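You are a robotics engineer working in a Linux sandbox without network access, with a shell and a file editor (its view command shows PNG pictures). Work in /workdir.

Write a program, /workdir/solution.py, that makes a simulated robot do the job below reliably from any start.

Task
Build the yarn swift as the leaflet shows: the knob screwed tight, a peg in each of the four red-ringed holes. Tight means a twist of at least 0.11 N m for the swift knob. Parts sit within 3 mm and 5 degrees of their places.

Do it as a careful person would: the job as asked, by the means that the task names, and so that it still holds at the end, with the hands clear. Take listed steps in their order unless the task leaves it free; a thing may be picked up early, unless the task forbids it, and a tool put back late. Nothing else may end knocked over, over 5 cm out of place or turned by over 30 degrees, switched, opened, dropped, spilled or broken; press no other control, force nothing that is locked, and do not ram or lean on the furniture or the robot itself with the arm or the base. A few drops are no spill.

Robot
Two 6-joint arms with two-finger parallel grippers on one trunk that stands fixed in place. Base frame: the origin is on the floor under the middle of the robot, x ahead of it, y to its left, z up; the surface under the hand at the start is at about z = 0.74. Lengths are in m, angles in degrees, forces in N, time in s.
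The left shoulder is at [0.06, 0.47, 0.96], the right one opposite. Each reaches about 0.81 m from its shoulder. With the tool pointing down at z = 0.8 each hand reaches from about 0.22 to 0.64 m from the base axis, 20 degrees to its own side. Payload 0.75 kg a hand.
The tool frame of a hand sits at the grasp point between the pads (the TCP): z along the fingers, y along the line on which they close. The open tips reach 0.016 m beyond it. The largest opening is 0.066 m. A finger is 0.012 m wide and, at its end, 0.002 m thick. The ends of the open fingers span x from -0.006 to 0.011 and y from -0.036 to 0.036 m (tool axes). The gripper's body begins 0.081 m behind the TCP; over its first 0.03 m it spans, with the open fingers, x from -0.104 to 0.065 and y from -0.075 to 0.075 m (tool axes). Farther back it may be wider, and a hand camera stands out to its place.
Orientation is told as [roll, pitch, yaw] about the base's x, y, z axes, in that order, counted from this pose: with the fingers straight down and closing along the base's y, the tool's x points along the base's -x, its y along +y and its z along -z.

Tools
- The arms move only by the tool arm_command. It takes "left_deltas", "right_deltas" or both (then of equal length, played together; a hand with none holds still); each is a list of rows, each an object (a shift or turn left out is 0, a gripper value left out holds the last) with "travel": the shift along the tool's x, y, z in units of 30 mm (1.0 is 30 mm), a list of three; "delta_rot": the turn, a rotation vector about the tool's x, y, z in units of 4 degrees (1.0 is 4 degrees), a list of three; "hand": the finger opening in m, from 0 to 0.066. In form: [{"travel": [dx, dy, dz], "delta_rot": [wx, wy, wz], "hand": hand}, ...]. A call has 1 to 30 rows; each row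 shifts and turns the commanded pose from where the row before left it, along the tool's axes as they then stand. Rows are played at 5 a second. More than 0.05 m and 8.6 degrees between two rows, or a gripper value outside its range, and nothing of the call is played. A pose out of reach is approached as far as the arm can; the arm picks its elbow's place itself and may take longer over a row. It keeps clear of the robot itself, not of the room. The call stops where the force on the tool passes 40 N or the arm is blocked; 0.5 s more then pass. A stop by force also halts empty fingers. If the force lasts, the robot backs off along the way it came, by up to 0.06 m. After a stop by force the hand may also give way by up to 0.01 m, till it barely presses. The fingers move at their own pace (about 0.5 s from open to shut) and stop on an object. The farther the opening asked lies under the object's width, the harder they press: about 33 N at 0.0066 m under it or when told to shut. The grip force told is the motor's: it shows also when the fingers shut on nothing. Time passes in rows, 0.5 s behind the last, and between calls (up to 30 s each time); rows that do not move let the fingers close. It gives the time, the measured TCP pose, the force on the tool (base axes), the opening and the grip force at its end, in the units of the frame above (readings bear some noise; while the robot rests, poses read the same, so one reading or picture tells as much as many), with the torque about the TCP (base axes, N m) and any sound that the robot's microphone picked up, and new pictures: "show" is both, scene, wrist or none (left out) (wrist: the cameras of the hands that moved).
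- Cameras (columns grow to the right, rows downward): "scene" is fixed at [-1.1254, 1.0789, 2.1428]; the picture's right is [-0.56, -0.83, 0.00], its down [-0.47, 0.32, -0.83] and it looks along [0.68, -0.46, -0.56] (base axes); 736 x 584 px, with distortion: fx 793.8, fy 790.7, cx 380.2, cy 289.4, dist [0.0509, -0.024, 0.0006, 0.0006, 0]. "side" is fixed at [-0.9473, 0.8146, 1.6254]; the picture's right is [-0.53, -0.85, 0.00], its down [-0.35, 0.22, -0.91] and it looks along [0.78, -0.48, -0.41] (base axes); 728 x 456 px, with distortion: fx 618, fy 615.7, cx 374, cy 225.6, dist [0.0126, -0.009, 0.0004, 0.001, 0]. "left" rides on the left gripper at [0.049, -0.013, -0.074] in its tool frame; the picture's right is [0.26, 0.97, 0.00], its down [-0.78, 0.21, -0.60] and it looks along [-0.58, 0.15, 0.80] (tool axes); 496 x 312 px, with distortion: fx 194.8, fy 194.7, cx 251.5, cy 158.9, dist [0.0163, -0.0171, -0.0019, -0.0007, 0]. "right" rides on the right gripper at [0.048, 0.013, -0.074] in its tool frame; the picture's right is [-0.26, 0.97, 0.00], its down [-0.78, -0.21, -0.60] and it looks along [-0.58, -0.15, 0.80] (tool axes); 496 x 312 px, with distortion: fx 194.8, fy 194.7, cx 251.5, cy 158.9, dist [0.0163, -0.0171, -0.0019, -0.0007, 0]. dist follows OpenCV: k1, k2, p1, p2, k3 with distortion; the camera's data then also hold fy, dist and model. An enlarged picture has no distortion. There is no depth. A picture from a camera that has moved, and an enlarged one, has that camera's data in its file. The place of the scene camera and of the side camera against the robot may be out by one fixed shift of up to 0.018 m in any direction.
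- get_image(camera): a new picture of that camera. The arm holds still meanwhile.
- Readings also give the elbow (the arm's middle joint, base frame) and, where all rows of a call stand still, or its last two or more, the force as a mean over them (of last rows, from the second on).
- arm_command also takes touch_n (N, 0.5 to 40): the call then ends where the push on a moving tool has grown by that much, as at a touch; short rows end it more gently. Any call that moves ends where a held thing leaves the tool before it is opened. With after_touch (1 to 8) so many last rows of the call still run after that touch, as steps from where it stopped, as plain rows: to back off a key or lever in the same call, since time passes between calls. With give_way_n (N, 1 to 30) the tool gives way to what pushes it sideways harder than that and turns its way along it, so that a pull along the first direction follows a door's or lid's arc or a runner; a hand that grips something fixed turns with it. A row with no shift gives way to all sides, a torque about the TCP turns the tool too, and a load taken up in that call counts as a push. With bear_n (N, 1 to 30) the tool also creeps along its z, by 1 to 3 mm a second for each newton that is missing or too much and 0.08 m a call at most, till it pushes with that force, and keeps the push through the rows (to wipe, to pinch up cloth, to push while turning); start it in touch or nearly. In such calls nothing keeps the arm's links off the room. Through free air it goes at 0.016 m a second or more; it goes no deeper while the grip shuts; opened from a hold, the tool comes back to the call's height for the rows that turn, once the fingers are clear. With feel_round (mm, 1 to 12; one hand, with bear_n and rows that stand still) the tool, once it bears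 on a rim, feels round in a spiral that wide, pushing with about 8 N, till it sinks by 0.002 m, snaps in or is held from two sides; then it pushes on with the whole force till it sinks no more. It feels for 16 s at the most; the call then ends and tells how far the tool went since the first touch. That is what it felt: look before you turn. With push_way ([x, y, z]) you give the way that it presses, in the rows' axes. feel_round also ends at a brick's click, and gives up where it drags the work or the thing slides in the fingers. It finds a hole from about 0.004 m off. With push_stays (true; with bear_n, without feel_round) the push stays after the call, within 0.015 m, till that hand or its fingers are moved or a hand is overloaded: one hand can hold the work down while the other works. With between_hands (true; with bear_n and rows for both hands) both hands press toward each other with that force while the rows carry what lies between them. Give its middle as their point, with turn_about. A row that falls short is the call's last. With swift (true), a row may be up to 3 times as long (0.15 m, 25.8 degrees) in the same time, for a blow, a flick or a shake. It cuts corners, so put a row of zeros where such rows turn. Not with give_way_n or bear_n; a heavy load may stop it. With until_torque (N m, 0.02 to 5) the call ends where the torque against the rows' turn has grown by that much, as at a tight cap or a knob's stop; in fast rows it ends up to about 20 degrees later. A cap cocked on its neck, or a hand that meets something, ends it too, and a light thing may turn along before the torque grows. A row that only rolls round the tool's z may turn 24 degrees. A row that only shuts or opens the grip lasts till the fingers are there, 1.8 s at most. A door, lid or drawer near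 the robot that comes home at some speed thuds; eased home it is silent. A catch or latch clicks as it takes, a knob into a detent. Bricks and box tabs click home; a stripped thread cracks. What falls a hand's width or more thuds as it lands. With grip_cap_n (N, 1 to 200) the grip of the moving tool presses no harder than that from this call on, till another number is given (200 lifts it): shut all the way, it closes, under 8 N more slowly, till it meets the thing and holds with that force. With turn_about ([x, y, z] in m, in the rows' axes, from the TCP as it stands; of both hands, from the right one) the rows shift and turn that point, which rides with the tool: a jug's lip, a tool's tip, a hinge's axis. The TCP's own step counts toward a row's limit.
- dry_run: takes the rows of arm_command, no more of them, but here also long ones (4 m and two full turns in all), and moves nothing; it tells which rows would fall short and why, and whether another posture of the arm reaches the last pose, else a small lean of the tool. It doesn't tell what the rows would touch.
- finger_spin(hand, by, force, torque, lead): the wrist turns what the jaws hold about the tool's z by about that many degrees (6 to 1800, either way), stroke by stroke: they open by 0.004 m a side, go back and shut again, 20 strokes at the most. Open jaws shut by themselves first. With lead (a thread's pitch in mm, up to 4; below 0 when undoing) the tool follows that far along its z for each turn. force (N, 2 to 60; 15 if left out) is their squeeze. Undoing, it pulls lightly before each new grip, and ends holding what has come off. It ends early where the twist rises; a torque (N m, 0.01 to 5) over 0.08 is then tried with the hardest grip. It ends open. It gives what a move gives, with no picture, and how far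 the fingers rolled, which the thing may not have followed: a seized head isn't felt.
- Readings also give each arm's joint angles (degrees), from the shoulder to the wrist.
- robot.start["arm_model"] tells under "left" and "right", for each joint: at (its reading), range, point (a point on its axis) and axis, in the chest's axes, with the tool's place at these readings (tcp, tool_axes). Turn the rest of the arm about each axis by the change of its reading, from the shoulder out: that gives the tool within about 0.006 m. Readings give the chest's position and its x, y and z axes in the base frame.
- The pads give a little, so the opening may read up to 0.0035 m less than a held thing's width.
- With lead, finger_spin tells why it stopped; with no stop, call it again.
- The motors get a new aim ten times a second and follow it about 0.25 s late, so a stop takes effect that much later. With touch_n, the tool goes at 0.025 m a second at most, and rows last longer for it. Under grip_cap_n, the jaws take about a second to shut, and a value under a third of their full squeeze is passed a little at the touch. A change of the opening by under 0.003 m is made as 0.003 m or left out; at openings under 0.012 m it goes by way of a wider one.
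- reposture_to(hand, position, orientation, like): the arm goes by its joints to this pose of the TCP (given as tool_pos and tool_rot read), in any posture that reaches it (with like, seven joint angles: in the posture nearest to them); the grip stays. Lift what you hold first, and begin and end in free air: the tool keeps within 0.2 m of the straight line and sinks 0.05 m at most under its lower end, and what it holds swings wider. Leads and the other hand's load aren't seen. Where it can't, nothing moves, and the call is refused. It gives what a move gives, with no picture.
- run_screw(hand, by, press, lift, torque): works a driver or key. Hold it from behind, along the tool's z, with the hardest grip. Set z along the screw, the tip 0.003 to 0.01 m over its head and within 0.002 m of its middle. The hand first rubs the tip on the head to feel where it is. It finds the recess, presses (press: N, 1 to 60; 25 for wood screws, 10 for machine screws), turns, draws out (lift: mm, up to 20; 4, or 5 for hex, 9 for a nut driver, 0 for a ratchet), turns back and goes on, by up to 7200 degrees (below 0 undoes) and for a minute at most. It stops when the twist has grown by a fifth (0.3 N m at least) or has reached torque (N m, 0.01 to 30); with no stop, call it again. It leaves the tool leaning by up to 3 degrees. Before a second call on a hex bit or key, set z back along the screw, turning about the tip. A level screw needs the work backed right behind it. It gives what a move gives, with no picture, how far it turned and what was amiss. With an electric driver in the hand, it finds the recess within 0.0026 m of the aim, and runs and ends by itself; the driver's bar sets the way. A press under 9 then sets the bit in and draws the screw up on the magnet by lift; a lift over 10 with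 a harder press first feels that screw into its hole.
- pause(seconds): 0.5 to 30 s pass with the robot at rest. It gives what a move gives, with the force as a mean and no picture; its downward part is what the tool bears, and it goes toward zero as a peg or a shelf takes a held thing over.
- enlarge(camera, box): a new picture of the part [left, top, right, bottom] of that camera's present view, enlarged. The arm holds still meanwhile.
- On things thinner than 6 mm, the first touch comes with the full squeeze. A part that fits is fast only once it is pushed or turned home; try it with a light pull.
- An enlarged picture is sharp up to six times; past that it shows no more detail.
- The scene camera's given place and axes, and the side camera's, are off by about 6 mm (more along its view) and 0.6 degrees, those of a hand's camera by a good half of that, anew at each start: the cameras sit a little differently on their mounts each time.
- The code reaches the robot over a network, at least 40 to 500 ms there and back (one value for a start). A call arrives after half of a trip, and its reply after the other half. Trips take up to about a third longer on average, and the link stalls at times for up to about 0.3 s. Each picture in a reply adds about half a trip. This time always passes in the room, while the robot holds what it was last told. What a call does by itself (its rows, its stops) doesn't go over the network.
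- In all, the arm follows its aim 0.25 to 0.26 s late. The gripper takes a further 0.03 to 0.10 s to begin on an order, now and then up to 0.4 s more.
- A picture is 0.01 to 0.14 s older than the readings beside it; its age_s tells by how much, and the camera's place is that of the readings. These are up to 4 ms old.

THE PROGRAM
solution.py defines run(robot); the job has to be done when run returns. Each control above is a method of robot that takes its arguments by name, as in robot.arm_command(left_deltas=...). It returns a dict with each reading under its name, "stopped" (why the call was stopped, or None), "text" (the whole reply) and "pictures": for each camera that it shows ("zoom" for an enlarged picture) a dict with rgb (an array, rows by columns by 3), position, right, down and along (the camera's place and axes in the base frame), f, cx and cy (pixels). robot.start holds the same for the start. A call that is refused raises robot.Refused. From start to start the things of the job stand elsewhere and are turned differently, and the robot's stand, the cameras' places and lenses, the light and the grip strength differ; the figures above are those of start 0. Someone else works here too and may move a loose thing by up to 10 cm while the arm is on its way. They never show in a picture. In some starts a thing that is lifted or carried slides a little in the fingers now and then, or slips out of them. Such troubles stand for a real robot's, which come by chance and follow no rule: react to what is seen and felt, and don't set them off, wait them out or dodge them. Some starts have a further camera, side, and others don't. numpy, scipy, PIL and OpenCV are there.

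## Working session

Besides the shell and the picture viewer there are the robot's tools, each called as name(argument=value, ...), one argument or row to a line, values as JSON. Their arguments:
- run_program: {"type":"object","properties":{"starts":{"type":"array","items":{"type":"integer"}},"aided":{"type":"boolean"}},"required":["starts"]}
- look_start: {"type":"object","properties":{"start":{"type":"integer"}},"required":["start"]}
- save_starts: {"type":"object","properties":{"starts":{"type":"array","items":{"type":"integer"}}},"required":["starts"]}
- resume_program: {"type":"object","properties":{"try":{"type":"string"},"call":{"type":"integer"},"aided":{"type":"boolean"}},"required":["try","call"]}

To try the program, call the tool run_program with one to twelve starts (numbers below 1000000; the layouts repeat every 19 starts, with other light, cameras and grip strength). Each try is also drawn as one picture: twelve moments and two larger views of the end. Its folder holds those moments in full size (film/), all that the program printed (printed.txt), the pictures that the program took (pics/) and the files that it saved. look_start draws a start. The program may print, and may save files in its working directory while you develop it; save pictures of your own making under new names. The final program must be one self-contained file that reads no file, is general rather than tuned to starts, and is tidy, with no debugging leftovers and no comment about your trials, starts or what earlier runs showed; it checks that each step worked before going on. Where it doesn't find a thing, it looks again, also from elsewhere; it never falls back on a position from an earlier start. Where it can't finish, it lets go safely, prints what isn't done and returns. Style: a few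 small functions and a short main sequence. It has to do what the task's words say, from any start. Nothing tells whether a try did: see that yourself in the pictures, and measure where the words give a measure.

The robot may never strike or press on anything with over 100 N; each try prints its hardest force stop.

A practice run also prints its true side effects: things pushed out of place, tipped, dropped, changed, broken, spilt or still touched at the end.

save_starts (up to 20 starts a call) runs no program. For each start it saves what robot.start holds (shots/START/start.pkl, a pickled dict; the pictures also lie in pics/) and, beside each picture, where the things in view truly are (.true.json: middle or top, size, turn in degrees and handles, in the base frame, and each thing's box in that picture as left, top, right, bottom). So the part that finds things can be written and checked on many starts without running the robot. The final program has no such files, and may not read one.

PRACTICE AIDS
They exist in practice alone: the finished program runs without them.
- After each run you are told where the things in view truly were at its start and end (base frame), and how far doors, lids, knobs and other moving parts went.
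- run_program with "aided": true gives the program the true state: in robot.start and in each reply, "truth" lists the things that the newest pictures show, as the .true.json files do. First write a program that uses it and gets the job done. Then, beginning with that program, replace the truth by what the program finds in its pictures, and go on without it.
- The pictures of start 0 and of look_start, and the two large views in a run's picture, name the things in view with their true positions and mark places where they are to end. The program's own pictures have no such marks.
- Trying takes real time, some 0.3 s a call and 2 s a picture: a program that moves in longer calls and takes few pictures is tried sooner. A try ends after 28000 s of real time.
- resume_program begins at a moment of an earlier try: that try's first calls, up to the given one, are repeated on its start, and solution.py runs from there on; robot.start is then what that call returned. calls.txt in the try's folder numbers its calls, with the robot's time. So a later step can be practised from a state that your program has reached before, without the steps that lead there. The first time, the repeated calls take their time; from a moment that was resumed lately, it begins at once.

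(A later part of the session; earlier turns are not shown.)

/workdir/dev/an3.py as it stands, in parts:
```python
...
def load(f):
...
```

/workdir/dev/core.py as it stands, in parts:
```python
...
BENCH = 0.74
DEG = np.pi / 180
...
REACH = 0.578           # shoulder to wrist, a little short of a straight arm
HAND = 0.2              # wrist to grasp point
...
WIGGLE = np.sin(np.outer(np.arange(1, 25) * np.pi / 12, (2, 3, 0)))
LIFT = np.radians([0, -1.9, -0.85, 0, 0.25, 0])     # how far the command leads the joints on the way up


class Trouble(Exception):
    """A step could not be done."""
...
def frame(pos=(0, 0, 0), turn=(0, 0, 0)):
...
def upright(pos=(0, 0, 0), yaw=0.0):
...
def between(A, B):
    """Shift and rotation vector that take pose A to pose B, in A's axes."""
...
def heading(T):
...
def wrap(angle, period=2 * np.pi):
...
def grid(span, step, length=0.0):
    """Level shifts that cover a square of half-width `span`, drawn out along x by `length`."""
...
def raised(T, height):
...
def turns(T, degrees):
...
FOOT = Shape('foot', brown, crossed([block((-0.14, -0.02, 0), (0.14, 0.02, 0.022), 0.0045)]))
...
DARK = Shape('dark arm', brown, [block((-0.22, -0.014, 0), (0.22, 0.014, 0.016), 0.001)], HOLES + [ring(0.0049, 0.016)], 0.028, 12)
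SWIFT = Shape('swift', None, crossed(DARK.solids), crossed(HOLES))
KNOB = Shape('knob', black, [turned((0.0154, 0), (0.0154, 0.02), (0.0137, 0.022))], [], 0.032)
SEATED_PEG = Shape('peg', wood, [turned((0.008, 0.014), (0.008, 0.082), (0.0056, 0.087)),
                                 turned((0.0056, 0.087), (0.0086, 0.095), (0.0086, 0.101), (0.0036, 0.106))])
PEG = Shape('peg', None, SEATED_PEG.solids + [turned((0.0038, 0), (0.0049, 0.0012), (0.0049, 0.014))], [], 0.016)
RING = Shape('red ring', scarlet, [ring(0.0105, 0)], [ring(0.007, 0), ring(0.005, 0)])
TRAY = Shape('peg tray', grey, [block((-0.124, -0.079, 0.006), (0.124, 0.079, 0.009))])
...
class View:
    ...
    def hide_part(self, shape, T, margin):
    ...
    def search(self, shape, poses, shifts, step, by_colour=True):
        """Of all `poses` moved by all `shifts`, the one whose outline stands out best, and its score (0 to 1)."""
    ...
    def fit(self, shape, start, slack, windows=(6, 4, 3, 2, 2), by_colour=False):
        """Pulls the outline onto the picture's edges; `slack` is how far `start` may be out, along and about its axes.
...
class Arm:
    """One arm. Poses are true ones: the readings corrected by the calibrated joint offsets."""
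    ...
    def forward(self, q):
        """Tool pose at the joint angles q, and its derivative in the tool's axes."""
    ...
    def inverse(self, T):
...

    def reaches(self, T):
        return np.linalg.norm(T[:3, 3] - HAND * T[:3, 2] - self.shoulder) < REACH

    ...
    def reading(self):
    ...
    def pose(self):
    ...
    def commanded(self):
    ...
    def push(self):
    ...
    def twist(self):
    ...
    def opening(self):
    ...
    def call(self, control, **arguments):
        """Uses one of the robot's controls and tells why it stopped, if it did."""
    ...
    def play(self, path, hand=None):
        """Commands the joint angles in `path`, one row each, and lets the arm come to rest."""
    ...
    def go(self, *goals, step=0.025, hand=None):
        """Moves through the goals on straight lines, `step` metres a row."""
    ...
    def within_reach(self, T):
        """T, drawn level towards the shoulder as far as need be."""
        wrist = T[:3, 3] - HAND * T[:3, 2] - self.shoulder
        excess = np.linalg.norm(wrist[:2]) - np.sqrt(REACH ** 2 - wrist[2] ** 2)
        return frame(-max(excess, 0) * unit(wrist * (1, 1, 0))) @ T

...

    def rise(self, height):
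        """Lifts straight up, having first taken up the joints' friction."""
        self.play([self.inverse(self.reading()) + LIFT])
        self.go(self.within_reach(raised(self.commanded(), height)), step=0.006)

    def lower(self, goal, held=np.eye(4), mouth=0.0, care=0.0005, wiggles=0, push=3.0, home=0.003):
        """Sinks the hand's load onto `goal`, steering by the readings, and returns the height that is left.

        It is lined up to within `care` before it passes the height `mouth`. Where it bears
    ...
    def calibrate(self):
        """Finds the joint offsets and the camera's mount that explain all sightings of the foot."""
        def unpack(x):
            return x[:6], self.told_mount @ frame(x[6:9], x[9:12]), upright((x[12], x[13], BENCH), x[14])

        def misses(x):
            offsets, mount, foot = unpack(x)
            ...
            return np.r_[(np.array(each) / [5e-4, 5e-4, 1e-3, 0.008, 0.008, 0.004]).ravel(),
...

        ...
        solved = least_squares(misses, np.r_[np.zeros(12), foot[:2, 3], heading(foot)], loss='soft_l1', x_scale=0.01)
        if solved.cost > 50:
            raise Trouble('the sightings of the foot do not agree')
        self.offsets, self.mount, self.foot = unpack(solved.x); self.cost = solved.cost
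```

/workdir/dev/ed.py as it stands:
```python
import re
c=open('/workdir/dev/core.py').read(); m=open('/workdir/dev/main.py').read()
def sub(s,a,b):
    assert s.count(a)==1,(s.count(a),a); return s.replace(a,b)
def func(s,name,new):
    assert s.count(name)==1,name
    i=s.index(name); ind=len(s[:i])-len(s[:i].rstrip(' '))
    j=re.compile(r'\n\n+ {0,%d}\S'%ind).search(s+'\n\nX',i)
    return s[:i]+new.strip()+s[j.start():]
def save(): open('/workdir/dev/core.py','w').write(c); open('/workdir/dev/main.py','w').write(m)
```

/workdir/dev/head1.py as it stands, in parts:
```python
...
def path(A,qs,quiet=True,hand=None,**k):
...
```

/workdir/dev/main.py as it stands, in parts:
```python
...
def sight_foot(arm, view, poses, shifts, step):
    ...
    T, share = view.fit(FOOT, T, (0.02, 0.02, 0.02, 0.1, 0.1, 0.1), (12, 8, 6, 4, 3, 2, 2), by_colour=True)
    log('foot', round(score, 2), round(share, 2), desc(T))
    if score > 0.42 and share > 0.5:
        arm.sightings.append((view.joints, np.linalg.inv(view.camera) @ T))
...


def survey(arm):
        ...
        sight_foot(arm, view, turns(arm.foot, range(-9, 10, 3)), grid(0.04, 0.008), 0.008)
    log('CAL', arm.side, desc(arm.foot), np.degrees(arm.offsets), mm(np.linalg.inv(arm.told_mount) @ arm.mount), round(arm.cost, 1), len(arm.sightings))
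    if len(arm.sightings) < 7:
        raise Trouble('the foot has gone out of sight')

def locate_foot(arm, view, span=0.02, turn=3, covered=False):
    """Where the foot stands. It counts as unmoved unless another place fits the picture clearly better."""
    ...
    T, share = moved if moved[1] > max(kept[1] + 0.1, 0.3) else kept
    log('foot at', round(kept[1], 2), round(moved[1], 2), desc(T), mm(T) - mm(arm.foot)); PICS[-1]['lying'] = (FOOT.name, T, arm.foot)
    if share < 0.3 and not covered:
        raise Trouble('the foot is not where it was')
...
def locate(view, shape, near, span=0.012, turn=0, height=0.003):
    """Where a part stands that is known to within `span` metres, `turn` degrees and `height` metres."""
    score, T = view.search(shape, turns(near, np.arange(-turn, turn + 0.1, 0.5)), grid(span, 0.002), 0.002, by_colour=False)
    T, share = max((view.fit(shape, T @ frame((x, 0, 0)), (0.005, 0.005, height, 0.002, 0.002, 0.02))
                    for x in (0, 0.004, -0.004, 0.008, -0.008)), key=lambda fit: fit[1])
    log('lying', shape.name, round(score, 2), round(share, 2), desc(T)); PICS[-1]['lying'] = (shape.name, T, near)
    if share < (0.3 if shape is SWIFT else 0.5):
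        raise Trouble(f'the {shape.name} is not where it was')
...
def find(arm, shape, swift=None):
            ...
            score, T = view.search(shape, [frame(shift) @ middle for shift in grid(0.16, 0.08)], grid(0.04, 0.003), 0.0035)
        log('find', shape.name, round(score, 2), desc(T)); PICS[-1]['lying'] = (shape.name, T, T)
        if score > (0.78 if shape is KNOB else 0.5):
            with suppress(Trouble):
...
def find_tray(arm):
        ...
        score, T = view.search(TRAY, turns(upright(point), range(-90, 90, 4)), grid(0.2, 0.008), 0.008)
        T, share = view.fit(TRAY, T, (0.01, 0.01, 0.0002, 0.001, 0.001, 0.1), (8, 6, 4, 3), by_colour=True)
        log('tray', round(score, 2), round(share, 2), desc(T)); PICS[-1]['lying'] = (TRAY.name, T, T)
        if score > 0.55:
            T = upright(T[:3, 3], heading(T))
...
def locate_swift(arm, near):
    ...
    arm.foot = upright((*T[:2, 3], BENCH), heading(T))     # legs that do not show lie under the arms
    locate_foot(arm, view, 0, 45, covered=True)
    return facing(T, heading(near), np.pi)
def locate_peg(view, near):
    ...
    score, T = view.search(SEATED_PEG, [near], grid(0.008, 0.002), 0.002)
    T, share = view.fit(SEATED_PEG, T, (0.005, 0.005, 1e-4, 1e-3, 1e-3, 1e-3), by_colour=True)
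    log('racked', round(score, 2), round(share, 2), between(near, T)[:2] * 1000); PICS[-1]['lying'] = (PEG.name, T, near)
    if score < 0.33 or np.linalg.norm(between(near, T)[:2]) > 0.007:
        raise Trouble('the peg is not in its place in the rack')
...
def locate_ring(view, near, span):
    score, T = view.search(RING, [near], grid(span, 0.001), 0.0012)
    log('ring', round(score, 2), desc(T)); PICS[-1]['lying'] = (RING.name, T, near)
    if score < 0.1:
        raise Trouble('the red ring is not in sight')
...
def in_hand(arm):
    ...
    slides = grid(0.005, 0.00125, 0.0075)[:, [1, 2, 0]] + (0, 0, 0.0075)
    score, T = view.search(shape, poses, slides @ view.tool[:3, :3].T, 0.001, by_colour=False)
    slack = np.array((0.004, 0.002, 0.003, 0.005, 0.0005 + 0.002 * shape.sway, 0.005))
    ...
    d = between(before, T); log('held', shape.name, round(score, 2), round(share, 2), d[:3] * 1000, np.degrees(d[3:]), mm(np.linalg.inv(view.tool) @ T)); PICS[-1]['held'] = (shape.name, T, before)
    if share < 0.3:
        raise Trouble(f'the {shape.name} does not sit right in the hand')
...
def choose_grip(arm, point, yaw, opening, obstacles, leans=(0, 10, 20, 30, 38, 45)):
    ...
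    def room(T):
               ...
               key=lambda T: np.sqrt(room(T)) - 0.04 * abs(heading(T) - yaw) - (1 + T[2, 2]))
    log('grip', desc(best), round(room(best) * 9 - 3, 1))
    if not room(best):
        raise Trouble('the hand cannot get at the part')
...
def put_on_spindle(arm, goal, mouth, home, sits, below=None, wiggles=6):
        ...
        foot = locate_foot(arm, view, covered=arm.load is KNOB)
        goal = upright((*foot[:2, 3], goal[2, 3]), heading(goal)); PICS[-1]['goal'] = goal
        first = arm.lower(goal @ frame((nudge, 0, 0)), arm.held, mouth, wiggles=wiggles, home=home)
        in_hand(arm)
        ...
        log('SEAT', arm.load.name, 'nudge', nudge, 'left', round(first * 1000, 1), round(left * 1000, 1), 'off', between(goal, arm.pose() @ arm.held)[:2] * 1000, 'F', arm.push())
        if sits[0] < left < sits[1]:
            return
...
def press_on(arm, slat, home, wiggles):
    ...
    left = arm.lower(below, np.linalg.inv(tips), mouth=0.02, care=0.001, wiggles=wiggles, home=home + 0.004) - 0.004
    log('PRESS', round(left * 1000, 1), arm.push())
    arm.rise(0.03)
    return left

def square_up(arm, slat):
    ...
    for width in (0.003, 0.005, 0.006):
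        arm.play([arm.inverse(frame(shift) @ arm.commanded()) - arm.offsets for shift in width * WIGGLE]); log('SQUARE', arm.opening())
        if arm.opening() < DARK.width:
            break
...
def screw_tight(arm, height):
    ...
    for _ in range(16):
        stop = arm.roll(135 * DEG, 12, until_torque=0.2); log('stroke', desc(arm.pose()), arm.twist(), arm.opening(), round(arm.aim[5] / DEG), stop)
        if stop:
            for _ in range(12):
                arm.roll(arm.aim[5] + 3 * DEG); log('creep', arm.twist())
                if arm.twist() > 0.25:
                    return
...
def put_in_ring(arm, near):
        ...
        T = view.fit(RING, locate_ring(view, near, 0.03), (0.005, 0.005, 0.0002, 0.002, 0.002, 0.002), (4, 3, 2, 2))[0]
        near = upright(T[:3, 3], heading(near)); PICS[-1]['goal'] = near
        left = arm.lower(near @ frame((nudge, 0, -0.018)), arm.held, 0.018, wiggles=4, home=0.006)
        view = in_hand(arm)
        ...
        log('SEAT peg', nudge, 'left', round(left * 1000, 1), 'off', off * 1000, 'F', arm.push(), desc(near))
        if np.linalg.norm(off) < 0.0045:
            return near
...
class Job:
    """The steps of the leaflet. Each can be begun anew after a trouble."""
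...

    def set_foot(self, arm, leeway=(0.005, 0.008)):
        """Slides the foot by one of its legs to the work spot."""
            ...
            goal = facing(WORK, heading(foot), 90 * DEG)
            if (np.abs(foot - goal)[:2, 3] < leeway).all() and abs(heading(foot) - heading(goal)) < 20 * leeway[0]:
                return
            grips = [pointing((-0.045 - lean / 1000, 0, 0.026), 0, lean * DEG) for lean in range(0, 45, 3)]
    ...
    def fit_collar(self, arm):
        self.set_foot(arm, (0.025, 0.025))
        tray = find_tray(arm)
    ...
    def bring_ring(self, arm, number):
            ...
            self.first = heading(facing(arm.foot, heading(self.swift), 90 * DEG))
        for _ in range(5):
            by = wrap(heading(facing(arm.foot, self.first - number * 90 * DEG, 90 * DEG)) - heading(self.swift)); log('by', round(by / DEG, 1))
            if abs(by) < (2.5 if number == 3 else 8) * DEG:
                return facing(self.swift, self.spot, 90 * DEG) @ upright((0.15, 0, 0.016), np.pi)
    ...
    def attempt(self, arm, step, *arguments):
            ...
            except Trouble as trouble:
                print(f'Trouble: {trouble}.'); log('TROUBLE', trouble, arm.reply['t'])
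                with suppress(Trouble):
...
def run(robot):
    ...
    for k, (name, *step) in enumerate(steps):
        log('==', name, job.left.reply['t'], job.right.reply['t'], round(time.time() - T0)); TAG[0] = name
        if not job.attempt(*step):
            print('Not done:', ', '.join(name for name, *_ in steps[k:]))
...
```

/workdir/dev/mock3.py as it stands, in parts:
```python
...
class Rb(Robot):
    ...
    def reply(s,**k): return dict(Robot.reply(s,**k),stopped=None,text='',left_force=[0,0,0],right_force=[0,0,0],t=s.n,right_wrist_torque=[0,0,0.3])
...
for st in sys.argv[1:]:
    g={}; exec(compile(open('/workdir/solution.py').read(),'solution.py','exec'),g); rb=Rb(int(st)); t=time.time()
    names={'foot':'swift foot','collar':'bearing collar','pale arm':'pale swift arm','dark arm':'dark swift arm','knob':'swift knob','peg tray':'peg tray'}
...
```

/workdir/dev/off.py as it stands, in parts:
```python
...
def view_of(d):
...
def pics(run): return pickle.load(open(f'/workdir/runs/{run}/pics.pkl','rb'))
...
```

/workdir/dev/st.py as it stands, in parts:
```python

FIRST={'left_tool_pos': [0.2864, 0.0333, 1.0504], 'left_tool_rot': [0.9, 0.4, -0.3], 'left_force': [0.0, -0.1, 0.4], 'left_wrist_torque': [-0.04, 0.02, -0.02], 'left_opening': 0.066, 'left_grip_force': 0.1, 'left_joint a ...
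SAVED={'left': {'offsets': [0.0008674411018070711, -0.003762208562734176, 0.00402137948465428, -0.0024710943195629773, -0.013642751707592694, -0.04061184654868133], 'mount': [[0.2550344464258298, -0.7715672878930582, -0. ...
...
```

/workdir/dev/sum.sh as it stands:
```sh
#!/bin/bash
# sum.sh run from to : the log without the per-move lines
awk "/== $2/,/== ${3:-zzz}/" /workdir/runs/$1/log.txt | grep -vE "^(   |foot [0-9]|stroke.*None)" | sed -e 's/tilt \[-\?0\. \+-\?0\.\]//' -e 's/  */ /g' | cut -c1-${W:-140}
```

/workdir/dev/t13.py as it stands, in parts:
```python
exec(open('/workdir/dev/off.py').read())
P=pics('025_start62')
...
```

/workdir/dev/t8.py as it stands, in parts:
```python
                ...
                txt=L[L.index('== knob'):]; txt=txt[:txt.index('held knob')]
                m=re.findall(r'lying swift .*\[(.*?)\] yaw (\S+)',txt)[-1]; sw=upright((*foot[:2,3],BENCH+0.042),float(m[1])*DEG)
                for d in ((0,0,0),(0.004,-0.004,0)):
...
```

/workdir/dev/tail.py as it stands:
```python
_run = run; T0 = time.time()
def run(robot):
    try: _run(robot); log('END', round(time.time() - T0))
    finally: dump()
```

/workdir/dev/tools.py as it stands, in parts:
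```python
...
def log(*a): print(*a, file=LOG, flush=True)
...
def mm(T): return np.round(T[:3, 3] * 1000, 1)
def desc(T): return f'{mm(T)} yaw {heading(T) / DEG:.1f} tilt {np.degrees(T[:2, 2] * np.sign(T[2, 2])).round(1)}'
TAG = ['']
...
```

View /workdir/pics/sheet.png

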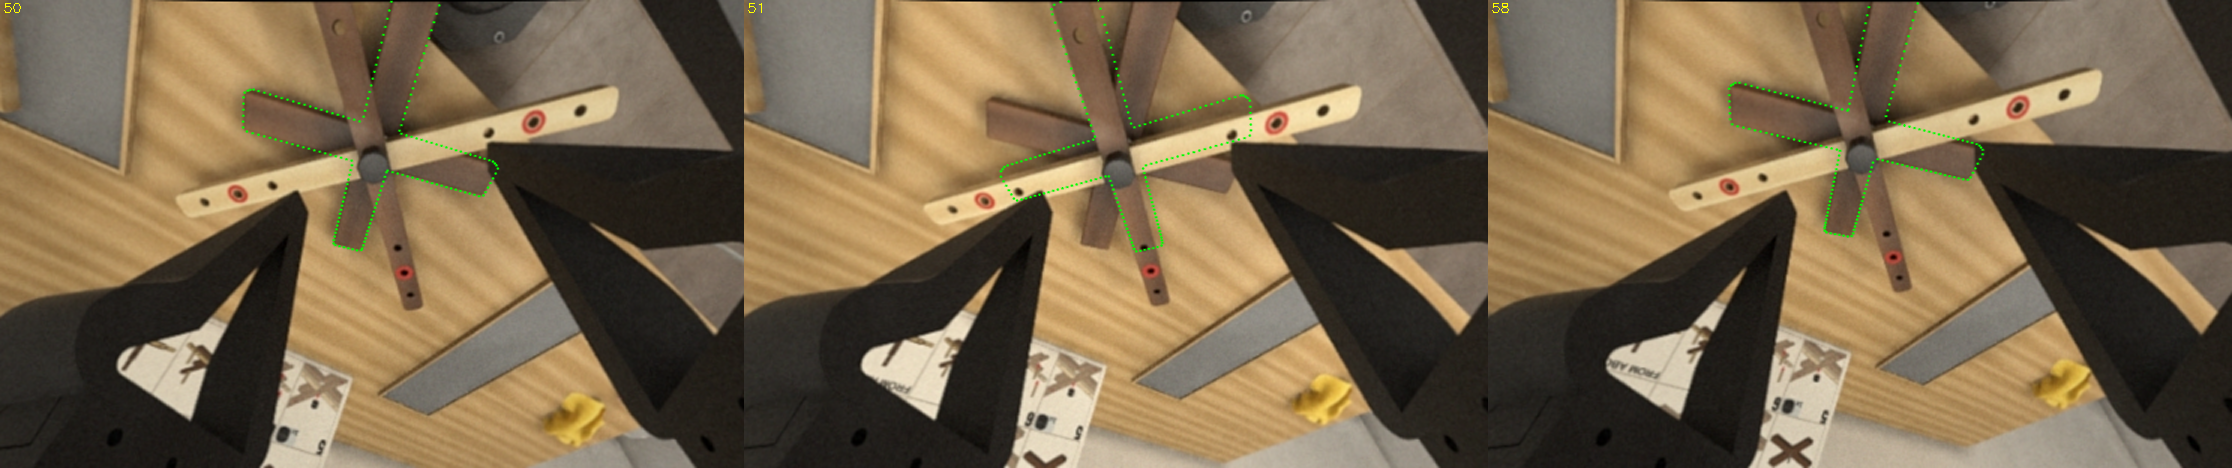

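```bash
cd /workdir; cat > dev/t14.py <<'E'
exec(open('/workdir/dev/off.py').read())
import re
from multiprocessing import Pool
def one(run):
    P=pics(run); out=[]
    sw=[l for l in open(f'/workdir/runs/{run}/log.txt') if l.startswith('lying swift')]
    idx=[i for i,p in enumerate(P) if p['side']=='right' and 'lying' in p and p['lying'][0]=='foot' and 'held' not in p and p['tag'] not in('foot','collar')]
    if len(idx)!=len(sw): return [f'{run} mismatch {len(idx)} {len(sw)}']
    for i,l in zip(idx,sw):
        if not P[i]['tag'].startswith('peg'): continue
        x=[float(a) for a in re.findall(r'-?\d+\.?\d*',l)]; T=upright(np.array(x[2:5])/1000,x[5]*DEG)
        v=view_of(P[i]); v.hide_part(SWIFT,T,0.003); F=upright((*T[:2,3],BENCH),heading(T))
        sc,found=v.search(FOOT,turns(F,range(-45,46,3)),grid(0,0.004),0.005)
        r=[v.fit(FOOT,S,(s,s,1e-4,1e-3,1e-3,0.05),by_colour=True) for S,s in((F,0.0004),(found,0.0004),(found,0.003))]
        y=lambda T:(heading(T)/DEG)%90
        out.append(f"{run[4:]} {i} sw {y(T):5.1f} search {sc:.2f} {y(found):5.1f} | "+' | '.join(f'{s:.2f} {y(A):5.1f}' for A,s in r))
    return out
with Pool(8) as p: res=p.map(one,sorted(os.path.basename(r) for r in glob.glob('/workdir/runs/025_*')))
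for o in res: print('\n'.join(o[:1]+[l[l.index(' '):] for l in o[1:]]))
E
OMP_NUM_THREADS=1 python3 dev/t14.py
```

```text
start59 53 sw  71.9 search 0.29  44.9 | 0.03  70.3 | 0.58  44.2 | 0.58  44.2
 54 sw  44.2 search 0.22  44.2 | 0.53  44.3 | 0.53  44.3 | 0.58  44.3
 63 sw  43.2 search 0.22  43.2 | 0.54  44.3 | 0.54  44.3 | 0.64  44.3
 64 sw  43.5 search 0.20  43.5 | 0.53  44.3 | 0.53  44.3 | 0.53  44.3
 73 sw  44.1 search 0.22  44.1 | 0.53  44.3 | 0.53  44.3 | 0.53  44.3
 74 sw  44.4 search 0.19  44.4 | 0.52  44.3 | 0.52  44.3 | 0.54  44.3
 83 sw  44.7 search 0.21  44.7 | 0.57  44.3 | 0.57  44.3 | 0.55  44.3
 84 sw  45.6 search 0.18  42.6 | 0.59  44.3 | 0.59  44.3 | 0.55  44.2
start61 51 sw  70.5 search 0.26  46.5 | 0.08  70.8 | 0.49  48.1 | 0.50  48.1
 52 sw  71.6 search 0.26  47.6 | 0.13  71.9 | 0.46  49.4 | 0.48  49.4
 53 sw  49.2 search 0.21  49.2 | 0.53  49.4 | 0.53  49.4 | 0.53  49.4
 64 sw  47.5 search 0.27  50.5 | 0.61  49.4 | 0.61  49.4 | 0.60  49.4
 65 sw  49.5 search 0.20  49.5 | 0.54  49.4 | 0.54  49.4 | 0.50  49.3
 72 sw  48.2 search 0.20  51.2 | 0.56  49.4 | 0.56  49.4 | 0.56  49.4
 73 sw  49.9 search 0.22  49.9 | 0.54  49.4 | 0.54  49.4 | 0.49  49.3
 80 sw  48.1 search 0.28  51.1 | 0.55  49.4 | 0.55  49.4 | 0.55  49.4
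 81 sw  50.4 search 0.20  50.4 | 0.55  49.4 | 0.55  49.4 | 0.54  49.3
start62 50 sw  51.2 search 0.35  21.2 | 0.08  49.5 | 0.56  21.1 | 0.57  21.0
 51 sw  51.5 search 0.33  21.5 | 0.09  52.3 | 0.29  20.5 | 0.60  21.6
 58 sw  51.3 search 0.35  21.3 | 0.07  51.3 | 0.58  21.7 | 0.60  21.5
 59 sw  46.5 search 0.29  22.5 | 0.08  48.6 | 0.57  21.3 | 0.56  21.4
 60 sw  20.7 search 0.18  20.7 | 0.48  21.5 | 0.48  21.5 | 0.49  21.7
 67 sw  22.5 search 0.23  19.5 | 0.53  21.7 | 0.53  21.7 | 0.51  21.7
 68 sw  21.8 search 0.19  21.8 | 0.55  21.8 | 0.55  21.8 | 0.51  21.8
 75 sw  22.0 search 0.21  22.0 | 0.61  21.8 | 0.61  21.8 | 0.88  21.8
 76 sw  23.8 search 0.17  20.8 | 0.26  20.3 | 0.25  20.2 | 0.60  21.7
 77 sw  21.3 search 0.20  21.3 | 0.61  21.8 | 0.61  21.8 | 0.66  21.8
start64 52 sw  68.6 search 0.36  41.6 | 0.07  67.7 | 0.61  40.7 | 0.60  40.8
 53 sw  40.8 search 0.21  40.8 | 0.61  40.7 | 0.61  40.7 | 0.76  40.7
 60 sw  41.4 search 0.22  41.4 | 0.54  40.7 | 0.54  40.7 | 0.59  40.7
 61 sw  41.3 search 0.21  41.3 | 0.66  40.7 | 0.66  40.7 | 0.66  40.7
 68 sw  40.8 search 0.22  40.8 | 0.57  40.7 | 0.57  40.7 | 0.57  40.7
 69 sw  41.5 search 0.22  41.5 | 0.58  40.7 | 0.58  40.7 | 0.56  40.7
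 76 sw  41.0 search 0.23  41.0 | 0.63  40.7 | 0.63  40.7 | 0.62  40.7
 77 sw  42.4 search 0.21  39.4 | 0.57  40.8 | 0.57  40.7 | 0.56  40.7
start65 53 sw  74.6 search 0.32  47.6 | 0.06  75.6 | 0.57  49.5 | 0.57  49.5
 54 sw  73.6 search 0.33  46.6 | 0.03  75.6 | 0.58  48.3 | 0.58  48.3
 55 sw  49.4 search 0.25  46.4 | 0.58  48.5 | 0.58  48.5 | 0.58  48.5
 64 sw  48.5 search 0.22  48.5 | 0.55  48.5 | 0.55  48.5 | 0.55  48.5
 65 sw  49.9 search 0.23  46.9 | 0.60  48.5 | 0.59  48.5 | 0.60  48.5
 74 sw  48.7 search 0.20  45.7 | 0.54  48.5 | 0.54  48.5 | 0.54  48.5
 75 sw  49.9 search 0.25  46.9 | 0.62  48.5 | 0.63  48.5 | 0.67  48.5
 84 sw  48.9 search 0.21  48.9 | 0.56  48.5 | 0.56  48.5 | 0.55  48.5
 85 sw  49.7 search 0.23  46.7 | 0.59  48.5 | 0.59  48.5 | 0.62  48.5
start66 54 sw  55.1 search 0.29  28.1 | 0.04  55.0 | 0.58  29.8 | 0.60  29.9
 55 sw  29.1 search 0.23  29.1 | 0.67  29.9 | 0.67  29.9 | 0.68  29.9
 64 sw  30.0 search 0.23  30.0 | 0.78  30.0 | 0.78  30.0 | 0.55  29.9
 65 sw  31.6 search 0.20  28.6 | 0.56  29.9 | 0.56  29.9 | 0.57  29.9
 74 sw  31.5 search 0.16  28.5 | 0.62  29.9 | 0.62  29.9 | 0.67  29.9
 75 sw  30.9 search 0.20  27.9 | 0.71  30.0 | 0.70  30.0 | 0.70  30.0
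 84 sw  31.8 search 0.21  28.8 | 0.61  30.0 | 0.61  30.0 | 0.62  30.0
 85 sw  31.3 search 0.19  28.3 | 0.65  29.9 | 0.65  29.9 | 0.70  29.9
start67 53 sw  25.0 search 0.44  88.0 | 0.05  21.4 | 0.72  89.2 | 0.73  89.2
 54 sw  24.7 search 0.43  87.7 | 0.02  21.4 | 0.71  88.8 | 0.72  88.8
 55 sw  88.7 search 0.31  88.7 | 0.79  88.8 | 0.79  88.8 | 0.84  88.8
 62 sw  86.0 search 0.21  89.0 | 0.75  88.7 | 0.75  88.7 | 0.76  88.8
 63 sw  87.6 search 0.30  87.6 | 0.71  88.8 | 0.71  88.8 | 0.71  88.7
 70 sw  87.7 search 0.31  87.7 | 0.73  88.8 | 0.73  88.8 | 0.72  88.7
 71 sw  87.7 search 0.32  87.7 | 0.71  88.8 | 0.71  88.8 | 0.71  88.8
 78 sw  89.0 search 0.31  89.0 | 0.66  88.7 | 0.66  88.7 | 0.64  88.7
 79 sw  87.9 search 0.30  87.9 | 0.71  88.8 | 0.71  88.8 | 0.73  88.7
start70 61 sw  72.0 search 0.42  27.0 | 0.01  74.5 | 0.62  26.6 | 0.67  26.7
 62 sw  27.2 search 0.20  27.2 | 0.55  26.9 | 0.55  26.9 | 0.49  26.9
 71 sw  27.2 search 0.20  27.2 | 0.67  27.0 | 0.67  27.0 | 0.58  26.9
 72 sw  26.1 search 0.17  26.1 | 0.58  26.6 | 0.58  26.6 | 0.60  26.8
 81 sw  26.3 search 0.19  26.3 | 0.59  26.8 | 0.59  26.8 | 0.53  26.8
 82 sw  27.4 search 0.20  27.4 | 0.67  26.8 | 0.67  26.8 | 0.56  26.8
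 91 sw  27.7 search 0.21  24.7 | 0.60  26.8 | 0.60  26.8 | 0.52  26.8
 92 sw  27.1 search 0.18  27.1 | 0.68  26.8 | 0.68  26.8 | 0.53  26.8
start71 53 sw  65.3 search 0.23  44.3 | 0.02  65.4 | 0.47  45.0 | 0.47  45.0
 54 sw  45.1 search 0.22  45.1 | 0.55  45.2 | 0.55  45.2 | 0.55  45.1
 61 sw  45.1 search 0.22  45.1 | 0.55  45.1 | 0.55  45.1 | 0.55  45.1
 62 sw  46.0 search 0.22  46.0 | 0.62  45.2 | 0.62  45.2 | 0.57  45.1
 69 sw  45.4 search 0.22  45.4 | 0.56  45.1 | 0.56  45.1 | 0.56  45.1
 70 sw  47.1 search 0.20  44.1 | 0.64  45.1 | 0.64  45.1 | 0.63  45.1
 79 sw  46.5 search 0.23  43.5 | 0.68  45.1 | 0.68  45.1 | 0.69  45.1
 80 sw  46.1 search 0.23  46.1 | 0.61  45.1 | 0.61  45.1 | 0.62  45.1
start73 57 sw  88.1 search 0.24  70.1 | 0.05  86.5 | 0.59  72.4 | 0.59  72.4
 58 sw  88.1 search 0.22  70.1 | 0.06  84.6 | 0.55  72.5 | 0.55  72.5
 59 sw  71.4 search 0.30  71.4 | 0.71  72.4 | 0.71  72.4 | 0.72  72.4
 66 sw  71.7 search 0.35  71.7 | 0.64  72.5 | 0.64  72.5 | 0.64  72.5
 67 sw  70.0 search 0.27  70.0 | 0.60  72.3 | 0.60  72.3 | 0.59  72.4
 74 sw  70.3 search 0.28  70.3 | 0.58  72.3 | 0.58  72.3 | 0.58  72.3
 75 sw  69.5 search 0.23  72.5 | 0.48  71.9 | 0.48  71.9 | 0.51  72.3
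 82 sw  69.6 search 0.26  72.6 | 0.54  72.1 | 0.54  72.1 | 0.57  72.3
 83 sw  70.2 search 0.24  70.2 | 0.65  72.5 | 0.65  72.5 | 0.62  72.4
start74 49 sw  29.7 search 0.27  17.7 | 0.22  20.5 | 0.58  19.5 | 0.58  19.5
 50 sw  18.1 search 0.12  18.1 | 0.30  18.2 | 0.30  18.2 | 0.47  19.7
 57 sw  19.4 search 0.18  19.4 | 0.52  19.7 | 0.52  19.7 | 0.48  19.6
 58 sw  18.7 search 0.17  18.7 | 0.35  19.3 | 0.35  19.3 | 0.50  19.6
 65 sw  18.4 search 0.18  21.4 | 0.55  19.5 | 0.55  19.6 | 0.47  19.7
 66 sw  19.6 search 0.19  22.6 | 0.63  21.0 | 0.62  21.0 | 0.61  21.0
 67 sw  19.6 search 0.18  22.6 | 0.56  20.8 | 0.56  20.8 | 0.52  21.0
 74 sw  19.5 search 0.19  22.5 | 0.59  21.0 | 0.59  21.0 | 0.55  21.0
 75 sw  20.5 search 0.18  20.5 | 0.53  20.8 | 0.53  20.8 | 0.50  20.7
start75 50 sw  55.0 search 0.34  76.0 | 0.04  54.6 | 0.78  75.6 | 0.78  75.6
 51 sw  56.1 search 0.34  77.1 | 0.06  56.5 | 0.75  76.9 | 0.75  76.9
 52 sw  76.2 search 0.35  76.2 | 0.38  77.0 | 0.38  77.0 | 0.64  77.0
 59 sw  76.7 search 0.27  76.7 | 0.71  76.7 | 0.71  76.7 | 0.70  76.7
 60 sw  74.9 search 0.33  74.9 | 0.49  76.3 | 0.49  76.3 | 0.57  76.8
 67 sw  75.5 search 0.33  75.5 | 0.58  76.6 | 0.58  76.6 | 0.58  76.7
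 68 sw  73.9 search 0.24  76.9 | 0.63  76.7 | 0.64  76.8 | 0.64  76.8
 75 sw  72.7 search 0.20  78.7 | 0.61  76.7 | 0.61  76.8 | 0.62  76.7
 76 sw  74.3 search 0.26  77.3 | 0.62  76.7 | 0.62  76.7 | 0.65  76.8
```

```bash
cd /workdir; for r in 022_start40 023_start40; do echo "#### $r"; W=130 dev/sum.sh $r "collar" | grep -E "^(==|held|TROUBLE|SEAT)" | head -70; done; grep -il "left the\|slipped\|thud" runs/02[1-5]*/calls.txt
```

```text
#### 022_start40
== collar 143.7 1.6 182
held collar 0.56 0.89 [ 0.09 -0.05 -0.36] [ 0.04 -0. -0. ] [-1.6 -0.1 20.4]
held collar 0.6 0.69 [-0.42 0.26 -1.07] [-0.05 0. -0. ] [-1.2 0.2 21.4]
held collar 0.51 0.63 [ 0.05 -0.09 0.32] [ 0.02 0. -0. ] [-1.3 0.1 21.1]
SEAT collar nudge 0 left 0.1 0.4 off [-1.42 -0.83] F 1.9
== pale arm 149.2 319.6 432
TROUBLE the left arm stopped in row 8 (left hand): the held thing left the tool; the commanded pose is now the measured one 384.8
held pale arm 0.55 0.83 [ 1.18 -0.59 -1.7 ] [ 0.08 -0.06 -0.12] [-7.6 -0.6 23. ]
held pale arm 0.41 0.63 [ 1.02 -0. -2.31] [-0. 0.96 -0.08] [-7.9 -0.6 25.5]
held pale arm 0.45 0.74 [-0.28 -0.04 0.43] [0.11 0.13 0.03] [-7.7 -0.6 25. ]
SEAT pale arm nudge 0 left 0.9 1.3 off [-1.15 -0.12] F 7.4
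== dark arm 506.9 324.6 669
held dark arm 0.5 0.87 [ 0.25 -0.33 -14.18] [-0.04 -0.24 -0.2 ] [-13.2 -0.3 39.8]
TROUBLE the left arm stopped in row 4 (left hand): the held thing left the tool; the commanded pose is now the measured one 579.9
TROUBLE the fingers have missed 657.6
TROUBLE the fingers have missed 731.1
TROUBLE the dark arm is not where it was 771.3
#### 023_start40
== collar 144.4 1.5 117
held collar 0.59 0.85 [ 0.19 0.13 -0.46] [0. 0. 0.] [ 1.7 0.1 19.5]
held collar 0.59 0.88 [-0.07 0.07 0.1 ] [0. 0. 0.] [ 1.8 0.2 19.4]
held collar 0.54 0.77 [ 0. -0.02 0.2 ] [0. 0. 0.] [ 1.8 0.2 19.2]
SEAT collar nudge 0 left -0.9 -0.7 off [1.06 0.09] F 5.2
== pale arm 149.9 335.2 306
held pale arm 0.53 0.8 [ 0.11 -0.79 -1.03] [ 0. -0.32 -0.03] [-10.6 -0.8 24.4]
held pale arm 0.46 0.71 [ 0.67 0.03 -0.39] [-0. 0.08 -0. ] [-11.1 -0.8 25. ]
held pale arm 0.46 0.7 [-0.27 -0.07 0.28] [ 0. 0.05 -0. ] [-11. -0.8 24.6]
SEAT pale arm nudge 0 left 1.1 1.4 off [2.69 3.11] F 8.4
== dark arm 468.8 340.3 445
held dark arm 0.51 0.79 [ 0.96 -0.53 0.11] [-0. 0.04 -0.1 ] [-20.8 -0.5 26.9]
held dark arm 0.52 0.83 [ 0.91 -0.03 -7.48] [-0.07 4.39 -0.11] [-19.4 -0.5 34.3]
held dark arm 0.45 0.86 [ 2.91 -0.33 3.93] [ 0.04 -5.69 -0.66] [-23.6 -0.9 31.7]
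SEAT dark arm nudge 0 left 1.1 5.1 off [ 3.58 -1.46] F 5.8
== joint 614.0 340.3 614
== knob 618.7 693.7 666
held knob 0.6 0.67 [ 0.23 -0.14 0.4 ] [0. 0. 0.] [-0.1 -0.1 21.3]
held knob 0.56 0.61 [-0.16 0.06 0.17] [-0. 0. -0.] [ 0.1 -0.1 21.2]
held knob 0.54 0.6 [-0.02 0.11 0.21] [-0. 0. 0.] [ 0.1 0. 21. ]
SEAT knob nudge 0 left 6.0 6.2 off [ 1.5 -0.82] F 5.7
== peg 1 618.7 928.9 972
held peg 0.54 0.65 [-0.05 0.89 0.17] [-0.01 0. -0. ] [15.5 0.9 55.5]
held peg 0.55 0.73 [ 0.01 0.1 -0.79] [-0.01 0. -0. ] [15.7 1. 56.2]
held peg 0.54 0.68 [ 0.39 -0.54 -0.14] [-0.47 -0. 0. ] [15.3 0.5 56.5]
SEAT peg 0 left -0.6 off [-2.23 0.2 ] F 1.6 [ 360.1 -165.3 797.9] yaw 68.3 
== peg 2 618.7 1112.3 1120
held peg 0.54 0.77 [-0.04 0.53 -0.91] [ 0.01 -0. -0. ] [14.9 0.5 57.5]
held peg 0.53 0.58 [ 0.4 -0.14 -1.18] [-0.24 0. -0.01] [14.8 0.4 58.8]
held peg 0.53 0.66 [-0.48 -0.03 0.05] [-0.07 0. -0. ] [15.2 0.4 58.6]
SEAT peg 0 left 0.5 off [-0.93 -0.36] F 2.4 [ 362.4 -166.3 798. ] yaw 68.8 
== peg 3 618.7 1308.1 1300
held peg 0.54 0.79 [ 0.52 0.83 -0.94] [ 0.19 0. -0. ] [16.5 0.8 56.7]
held peg 0.56 0.8 [-0.41 0.06 0.04] [-0.06 0. -0.01] [16.9 0.9 56.5]
held peg 0.56 0.74 [-0.19 -0.35 0.03] [-0.34 0. 0. ] [17.1 0.6 56.4]
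SEAT peg 0 left -0.6 off [-2.23 0.19] F 2.3 [ 361.4 -166.1 798. ] yaw 68.8 
== peg 4 618.7 1501.5 1501
held peg 0.5 0.39 [ 0.08 0.94 -0.42] [-0.02 0. 0. ] [14.2 0.9 55.5]
held peg 0.49 0.34 [-0.1 0.18 -0.13] [-0.01 -0. 0. ] [14.3 1.1 55.6]
held peg 0.51 0.58 [-0.4 -0.63 -2.63] [-0.88 0. -0.01] [15.3 0.5 58. ]
SEAT peg 0 left 1.1 off [-3.53 0.75] F 7.1 [ 362.1 -165.4 798.1] yaw 68.7 
```

```bash
cd /workdir; for r in runs/02[1-5]*; do awk -v r=$r '/^held/{ s=$0; gsub(/[\[\]]/," ",s); n=split(s,a," "); z=a[n]; k=a[2]; if (k=="peg") {x=a[5];y=a[6];dz=a[7]} else if (k=="collar"||k=="knob") {x=a[5];y=a[6];dz=a[7]} else {x=a[6];y=a[7];dz=a[8]}; if (dz<-4) print r, $0 }' $r/log.txt; done | cut -c1-150
```

```text
runs/021_start30 held dark arm 0.49 0.86 [ 1.78  0.06 -5.64] [-0.03  3.72  0.24] [-18.5  -0.4  30.1]
runs/022_start40 held dark arm 0.5 0.87 [  0.25  -0.33 -14.18] [-0.04 -0.24 -0.2 ] [-13.2  -0.3  39.8]
runs/022_start43 held pale arm 0.47 0.89 [-0.42 -0.11 -7.32] [ 0.06  3.76 -0.43] [-6.4 -0.4 30.3]
runs/022_start50 held peg 0.52 0.52 [ 3.09  0.04 -4.36] [0.38 0.   0.  ] [14.9  0.5 62.9]
runs/023_start40 held dark arm 0.52 0.83 [ 0.91 -0.03 -7.48] [-0.07  4.39 -0.11] [-19.4  -0.5  34.3]
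runs/025_start62 held pale arm 0.56 0.84 [ 0.87  0.1  -4.05] [-0.18  0.86 -0.08] [-8.2  0.1 26.1]
runs/025_start62 held pale arm 0.45 0.78 [ 0.67  0.26 -7.99] [-0.05  4.7  -0.31] [-6.3  0.4 33.9]
runs/025_start62 held dark arm 0.52 0.82 [ 2.17  0.68 -5.24] [ 0.07  1.7  -0.28] [-19.2   0.8  32.1]
runs/025_start75 held pale arm 0.48 0.81 [ 0.49  0.05 -4.23] [ 0.06  2.6  -0.02] [-7.9 -0.5 28.1]
```

```bash
cd /workdir; cat > dev/logs.py <<'E'
"""build a logging copy of the clean source: python3 dev/logs.py secs [extra dev files] -> solution.py"""
import sys
src=open('/workdir/dev/core.py').read()+open('/workdir/dev/tools.py').read()+open('/workdir/dev/main.py').read()
BEFORE=[
("if score > 0.42 and share","log('foot', round(score, 2), round(share, 2), desc(T))"),
("if len(arm.sightings) < 7","log('CAL', arm.side, desc(arm.foot), np.degrees(arm.offsets), mm(np.linalg.inv(arm.told_mount) @ arm.mount), round(arm.cost, 1), len(arm.sightings))"),
("if solved.cost > 50","self.cost = solved.cost"),
("if share < 0.3 and not covered","log('foot at', round(kept[1], 2), round(moved[1], 2), desc(T), mm(T) - mm(arm.foot)); PICS[-1]['lying'] = (FOOT.name, T, arm.foot)"),
("if share < (0.3 if shape is SWIFT","log('lying', shape.name, round(share, 2), desc(T)); PICS[-1]['lying'] = (shape.name, T, near)"),
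("if score > (0.78 if shape is KNOB","log('find', shape.name, round(score, 2), desc(T)); PICS[-1]['lying'] = (shape.name, T, T)"),
("if score > 0.55","log('tray', round(score, 2), desc(T)); PICS[-1]['lying'] = (TRAY.name, T, T)"),
("if score < 0.33","log('racked', round(score, 2), between(near, T)[:2] * 1000); PICS[-1]['lying'] = (PEG.name, T, near)"),
("if score < 0.1:","log('ring', round(score, 2), desc(T)); PICS[-1]['lying'] = (RING.name, T, near)"),
("if share < 0.3:","d = between(before, T); log('held', shape.name, round(share, 2), d[:3] * 1000, np.degrees(d[3:]), mm(np.linalg.inv(view.tool) @ T)); PICS[-1]['held'] = (shape.name, T, before)"),
("if not room(best)","log('grip', desc(best), round(room(best) * 9 - 3, 1))"),
("arm.lower(goal @ frame((nudge","PICS[-1]['goal'] = goal"),
("if sits[0] < left","log('SEAT', arm.load.name, 'nudge', nudge, 'left', round(left * 1000, 1), 'off', between(goal, arm.pose() @ arm.held)[:2] * 1000, 'F', arm.push())"),
("arm.rise(0.03)\n","log('PRESS', round(left * 1000, 1), arm.push())"),
("if arm.opening() < DARK.width:","log('SQUARE', arm.opening())"),
("if arm.twist() > 0.25","log('creep', arm.twist())"),
("arm.lower(near @ frame((nudge","PICS[-1]['goal'] = near"),
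("if np.linalg.norm(off) < 0.0045","log('SEAT peg', nudge, 'off', off * 1000, 'F', arm.push(), desc(near))"),
("if abs(by) < (","log('by', round(by / DEG, 1))"),
("print(f'Trouble","log('TROUBLE', trouble, arm.reply['t'])"),
("if not job.attempt","log('==', name, job.left.reply['t'], job.right.reply['t'], round(time.time() - T0)); TAG[0] = name"),
]
for anchor,line in BEFORE:
    assert src.count(anchor)==1,(anchor,src.count(anchor))
    i=src.rindex('\n',0,src.index(anchor))+1; rest=src[i:]; ind=len(rest)-len(rest.lstrip(' '))
    src=src[:i]+' '*ind+line+'\n'+src[i:]
extra=''.join(open(f'/workdir/dev/{f}.py').read() for f in sys.argv[2:])
open('/workdir/solution.py','w').write(f'WATCH={sys.argv[1]}\n'+open('/workdir/dev/watchdog.py').read()+src+extra+open('/workdir/dev/tail.py').read())
E
cat >> dev/tools.py <<'E'
_roll = Arm.roll
def roll(self, angle, pace=23, **limits):
    stop = _roll(self, angle, pace, **limits)
    if limits: log('stroke', desc(self.pose()), self.twist(), self.opening(), round(self.aim[5] / DEG), stop)
    return stop
Arm.roll = roll
E
python3 - <<'E'
exec(open('/workdir/dev/ed.py').read())
import re
# ---- strip the logging
m=re.sub(r"(?m)^ *(d = between\(before, T\); )?log\(.*\n","",m)
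m=re.sub(r"(?m); (log\(|PICS\[).*$","",m)
c=sub(c,"; self.cost = solved.cost","")
m=sub(m,"    score, T = view.search(shape, turns(near, np.arange(-turn, turn + 0.1, 0.5)), grid(span, 0.002), 0.002, by_colour=False)\n","    T = view.search(shape, turns(near, np.arange(-turn, turn + 0.1, 0.5)), grid(span, 0.002), 0.002, by_colour=False)[1]\n")
m=sub(m,"T, share = view.fit(TRAY, T, (0.01, 0.01, 0.0002, 0.001, 0.001, 0.1), (8, 6, 4, 3), by_colour=True)","T = view.fit(TRAY, T, (0.01, 0.01, 0.0002, 0.001, 0.001, 0.1), (8, 6, 4, 3), by_colour=True)[0]")
m=sub(m,"T, share = view.fit(SEATED_PEG, T, (0.005, 0.005, 1e-4, 1e-3, 1e-3, 1e-3), by_colour=True)","T = view.fit(SEATED_PEG, T, (0.005, 0.005, 1e-4, 1e-3, 1e-3, 1e-3), by_colour=True)[0]")
m=sub(m,"score, T = view.search(shape, poses, slides @ view.tool[:3, :3].T, 0.001, by_colour=False)","T = view.search(shape, poses, slides @ view.tool[:3, :3].T, 0.001, by_colour=False)[1]")
m=sub(m,"first = arm.lower(goal @","arm.lower(goal @")
m=sub(m,"left = arm.lower(near @","arm.lower(near @")
m=sub(m,"""        stop = arm.roll(135 * DEG, 12, until_torque=0.2)
        if stop:
""","""        if arm.roll(135 * DEG, 12, until_torque=0.2):
""")
# ---- fixes
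c=sub(c,"LIFT = np.radians([0, -1.9, -0.85, 0, 0.25, 0])     # how far the command leads the joints on the way up\n","")
c=func(c,"def rise(",'''
    def rise(self, height):
        """Lifts straight up, having first taken up the joints' friction, which grows with the reach."""
        T = self.reading()
        reach = np.linalg.norm(self.wrist(T)[:2])
        self.play([self.inverse(T) + np.radians([0, -4.3 * reach, -0.72, 0, 0.12, 0])])
        self.go(self.within_reach(raised(self.commanded(), height)), step=0.006)
''')
c=func(c,"def reaches(",'''
    def wrist(self, T):
        """From the shoulder to the wrist, with the tool at T."""
        return T[:3, 3] - HAND * T[:3, 2] - self.shoulder

    def reaches(self, T):
        return np.linalg.norm(self.wrist(T)) < REACH
''')
c=sub(c,"        wrist = T[:3, 3] - HAND * T[:3, 2] - self.shoulder\n","        wrist = self.wrist(T)\n")
m=sub(m,"locate_foot(arm, view, 0, 45, covered=True)","locate_foot(arm, view, 0.002, 45, covered=True)")
m=sub(m,"leeway=(0.005, 0.008)):","leeway=(0.005, 0.008, 6 * DEG)):")
m=sub(m,"""            if (np.abs(foot - goal)[:2, 3] < leeway).all() and abs(heading(foot) - heading(goal)) < 20 * leeway[0]:
""","""            if (np.abs([*(foot - goal)[:2, 3], heading(foot) - heading(goal)]) < leeway).all():
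""")
m=sub(m,"self.set_foot(arm, (0.025, 0.025))","self.set_foot(arm, (0.025, 0.025, 28 * DEG))")
m=sub(m,"""        for _ in range(5):
            by = wrap(""","""        for tries in range(6):
            by = wrap(""")
m=sub(m,"if abs(by) < (2.5 if number == 3 else 8) * DEG:","if abs(by) < (1 + tries / 2 if number == 3 else 8) * DEG:")
save()
E
grep -n "log\|PICS\|TAG" dev/core.py dev/main.py | grep -v "np.log"; python3 dev/logs.py 14000 && timeout 500 python3 dev/mock3.py 0 17 | grep -v slow
```

```text
0 ok 704 calls 17.4 s
17 ok 702 calls 17.6 s
```

```bash
cd /workdir; ls shots; python3 - <<'E'
import pickle
modes={1:('lean',30),3:('lean',38),7:('lean',45),2:('pale arm',0.25),4:('pale arm',0.12),6:('dark arm',0.25),8:('dark arm',0.12),9:('dark arm',0.04),10:('collar',-0.1),11:('knob',-0.1),12:('peg',-0.3),13:('peg',-0.2)}
M={}
for k,v in modes.items():
    s=pickle.load(open(f'/workdir/shots/{k}/start.pkl','rb')); M[tuple(s['left_tool_pos'])]=v
open('/workdir/dev/x7.py','w').write(f'''

MODES={M!r}
_run0, _choose, _carry, _call, _attempt = run, choose_grip, carry, Arm.call, Job.attempt
S = dict(mode=None, armed=False, done=False)
def choose_grip(arm, point, yaw, opening, obstacles, leans=(0, 10, 20, 30, 38, 45)):
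    if S['mode'][0] == 'lean' and len(leans) > 1: leans = (S['mode'][1],)
    return _choose(arm, point, yaw, opening, obstacles, leans)
def carry(arm, goal):
    S['armed'] = not S['done'] and arm.load.name == S['mode'][0]
    try: _carry(arm, goal)
    finally: S['armed'] = False
_play2 = Arm.play
def play(self, path, hand=None):
    if S['armed']:
        k = [i for i, q in enumerate(path) if self.sign * (self.forward(q + self.offsets)[0][1, 3] - S['mode'][1]) > -0.002]
        if k:
            S['armed'], S['done'] = False, True
            path = path[:k[0] + 2]; poses = [self.forward(q)[0] for q in [self.aim, *path]]
            steps = [between(a, b) for a, b in zip(poses, poses[1:])] + [np.zeros(6)] * 4
            rows = [{{'travel': (s[:3] / 0.03).tolist(), 'delta_rot': (s[3:] / (4 * DEG)).tolist()}} for s in steps]
            rows[min(k[0], len(rows) - 5)]['hand'] = self.opening() + 0.006; rows[-2]['hand'] = 0.0
            for i in range(0, len(rows), 30): self.call('arm_command', **{{self.side + '_deltas': rows[i:i + 30]}})
            self.aim = self.inverse(self.reading()); log('DROPPED', desc(self.pose()), self.reply['text'][-200:])
            raise Trouble('dropped on purpose')
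    _play2(self, path, hand)
Arm.play = play
def attempt(self, arm, step, *a):
    ok = _attempt(self, arm, step, *a)
    return ok and not (S['done'] or S['mode'][0] == 'lean' and TAG[0] == 'knob')
Job.attempt = attempt
def run(robot):
    S['mode'] = min(MODES.items(), key=lambda kv: np.linalg.norm(np.subtract(kv[0], robot.start['left_tool_pos'])))[1]; log('MODE', S['mode'])
    _run0(robot)
''')
E
python3 dev/logs.py 9000 x7 && timeout 550 python3 dev/mock3.py 1 3 7 2 4 6 8 9 10 11 12 13 | grep -v slow
```

```text
0
1
10
11
12
13
14
15
16
17
18
2
3
4
5
6
7
8
9
Not done: knob, peg 1, peg 2, peg 3, peg 4
1 ok 376 calls 12.7 s
Not done: knob, peg 1, peg 2, peg 3, peg 4
3 ok 378 calls 12.7 s
Not done: knob, peg 1, peg 2, peg 3, peg 4
7 ok 378 calls 13.1 s
Trouble: dropped on purpose.
Not done: pale arm, dark arm, joint, knob, peg 1, peg 2, peg 3, peg 4
2 ok 249 calls 8.0 s
Trouble: dropped on purpose.
Not done: pale arm, dark arm, joint, knob, peg 1, peg 2, peg 3, peg 4
4 ok 248 calls 7.9 s
Trouble: dropped on purpose.
Not done: dark arm, joint, knob, peg 1, peg 2, peg 3, peg 4
6 ok 303 calls 11.3 s
Trouble: dropped on purpose.
Not done: dark arm, joint, knob, peg 1, peg 2, peg 3, peg 4
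8 ok 305 calls 11.5 s
Trouble: dropped on purpose.
Not done: dark arm, joint, knob, peg 1, peg 2, peg 3, peg 4
9 ok 305 calls 11.0 s
Trouble: dropped on purpose.
Not done: collar, pale arm, dark arm, joint, knob, peg 1, peg 2, peg 3, peg 4
10 ok 190 calls 5.0 s
Trouble: dropped on purpose.
Not done: knob, peg 1, peg 2, peg 3, peg 4
11 ok 411 calls 13.4 s
Trouble: dropped on purpose.
Not done: peg 1, peg 2, peg 3, peg 4
12 ok 437 calls 14.0 s
Trouble: dropped on purpose.
Not done: peg 1, peg 2, peg 3, peg 4
13 ok 463 calls 13.0 s
```

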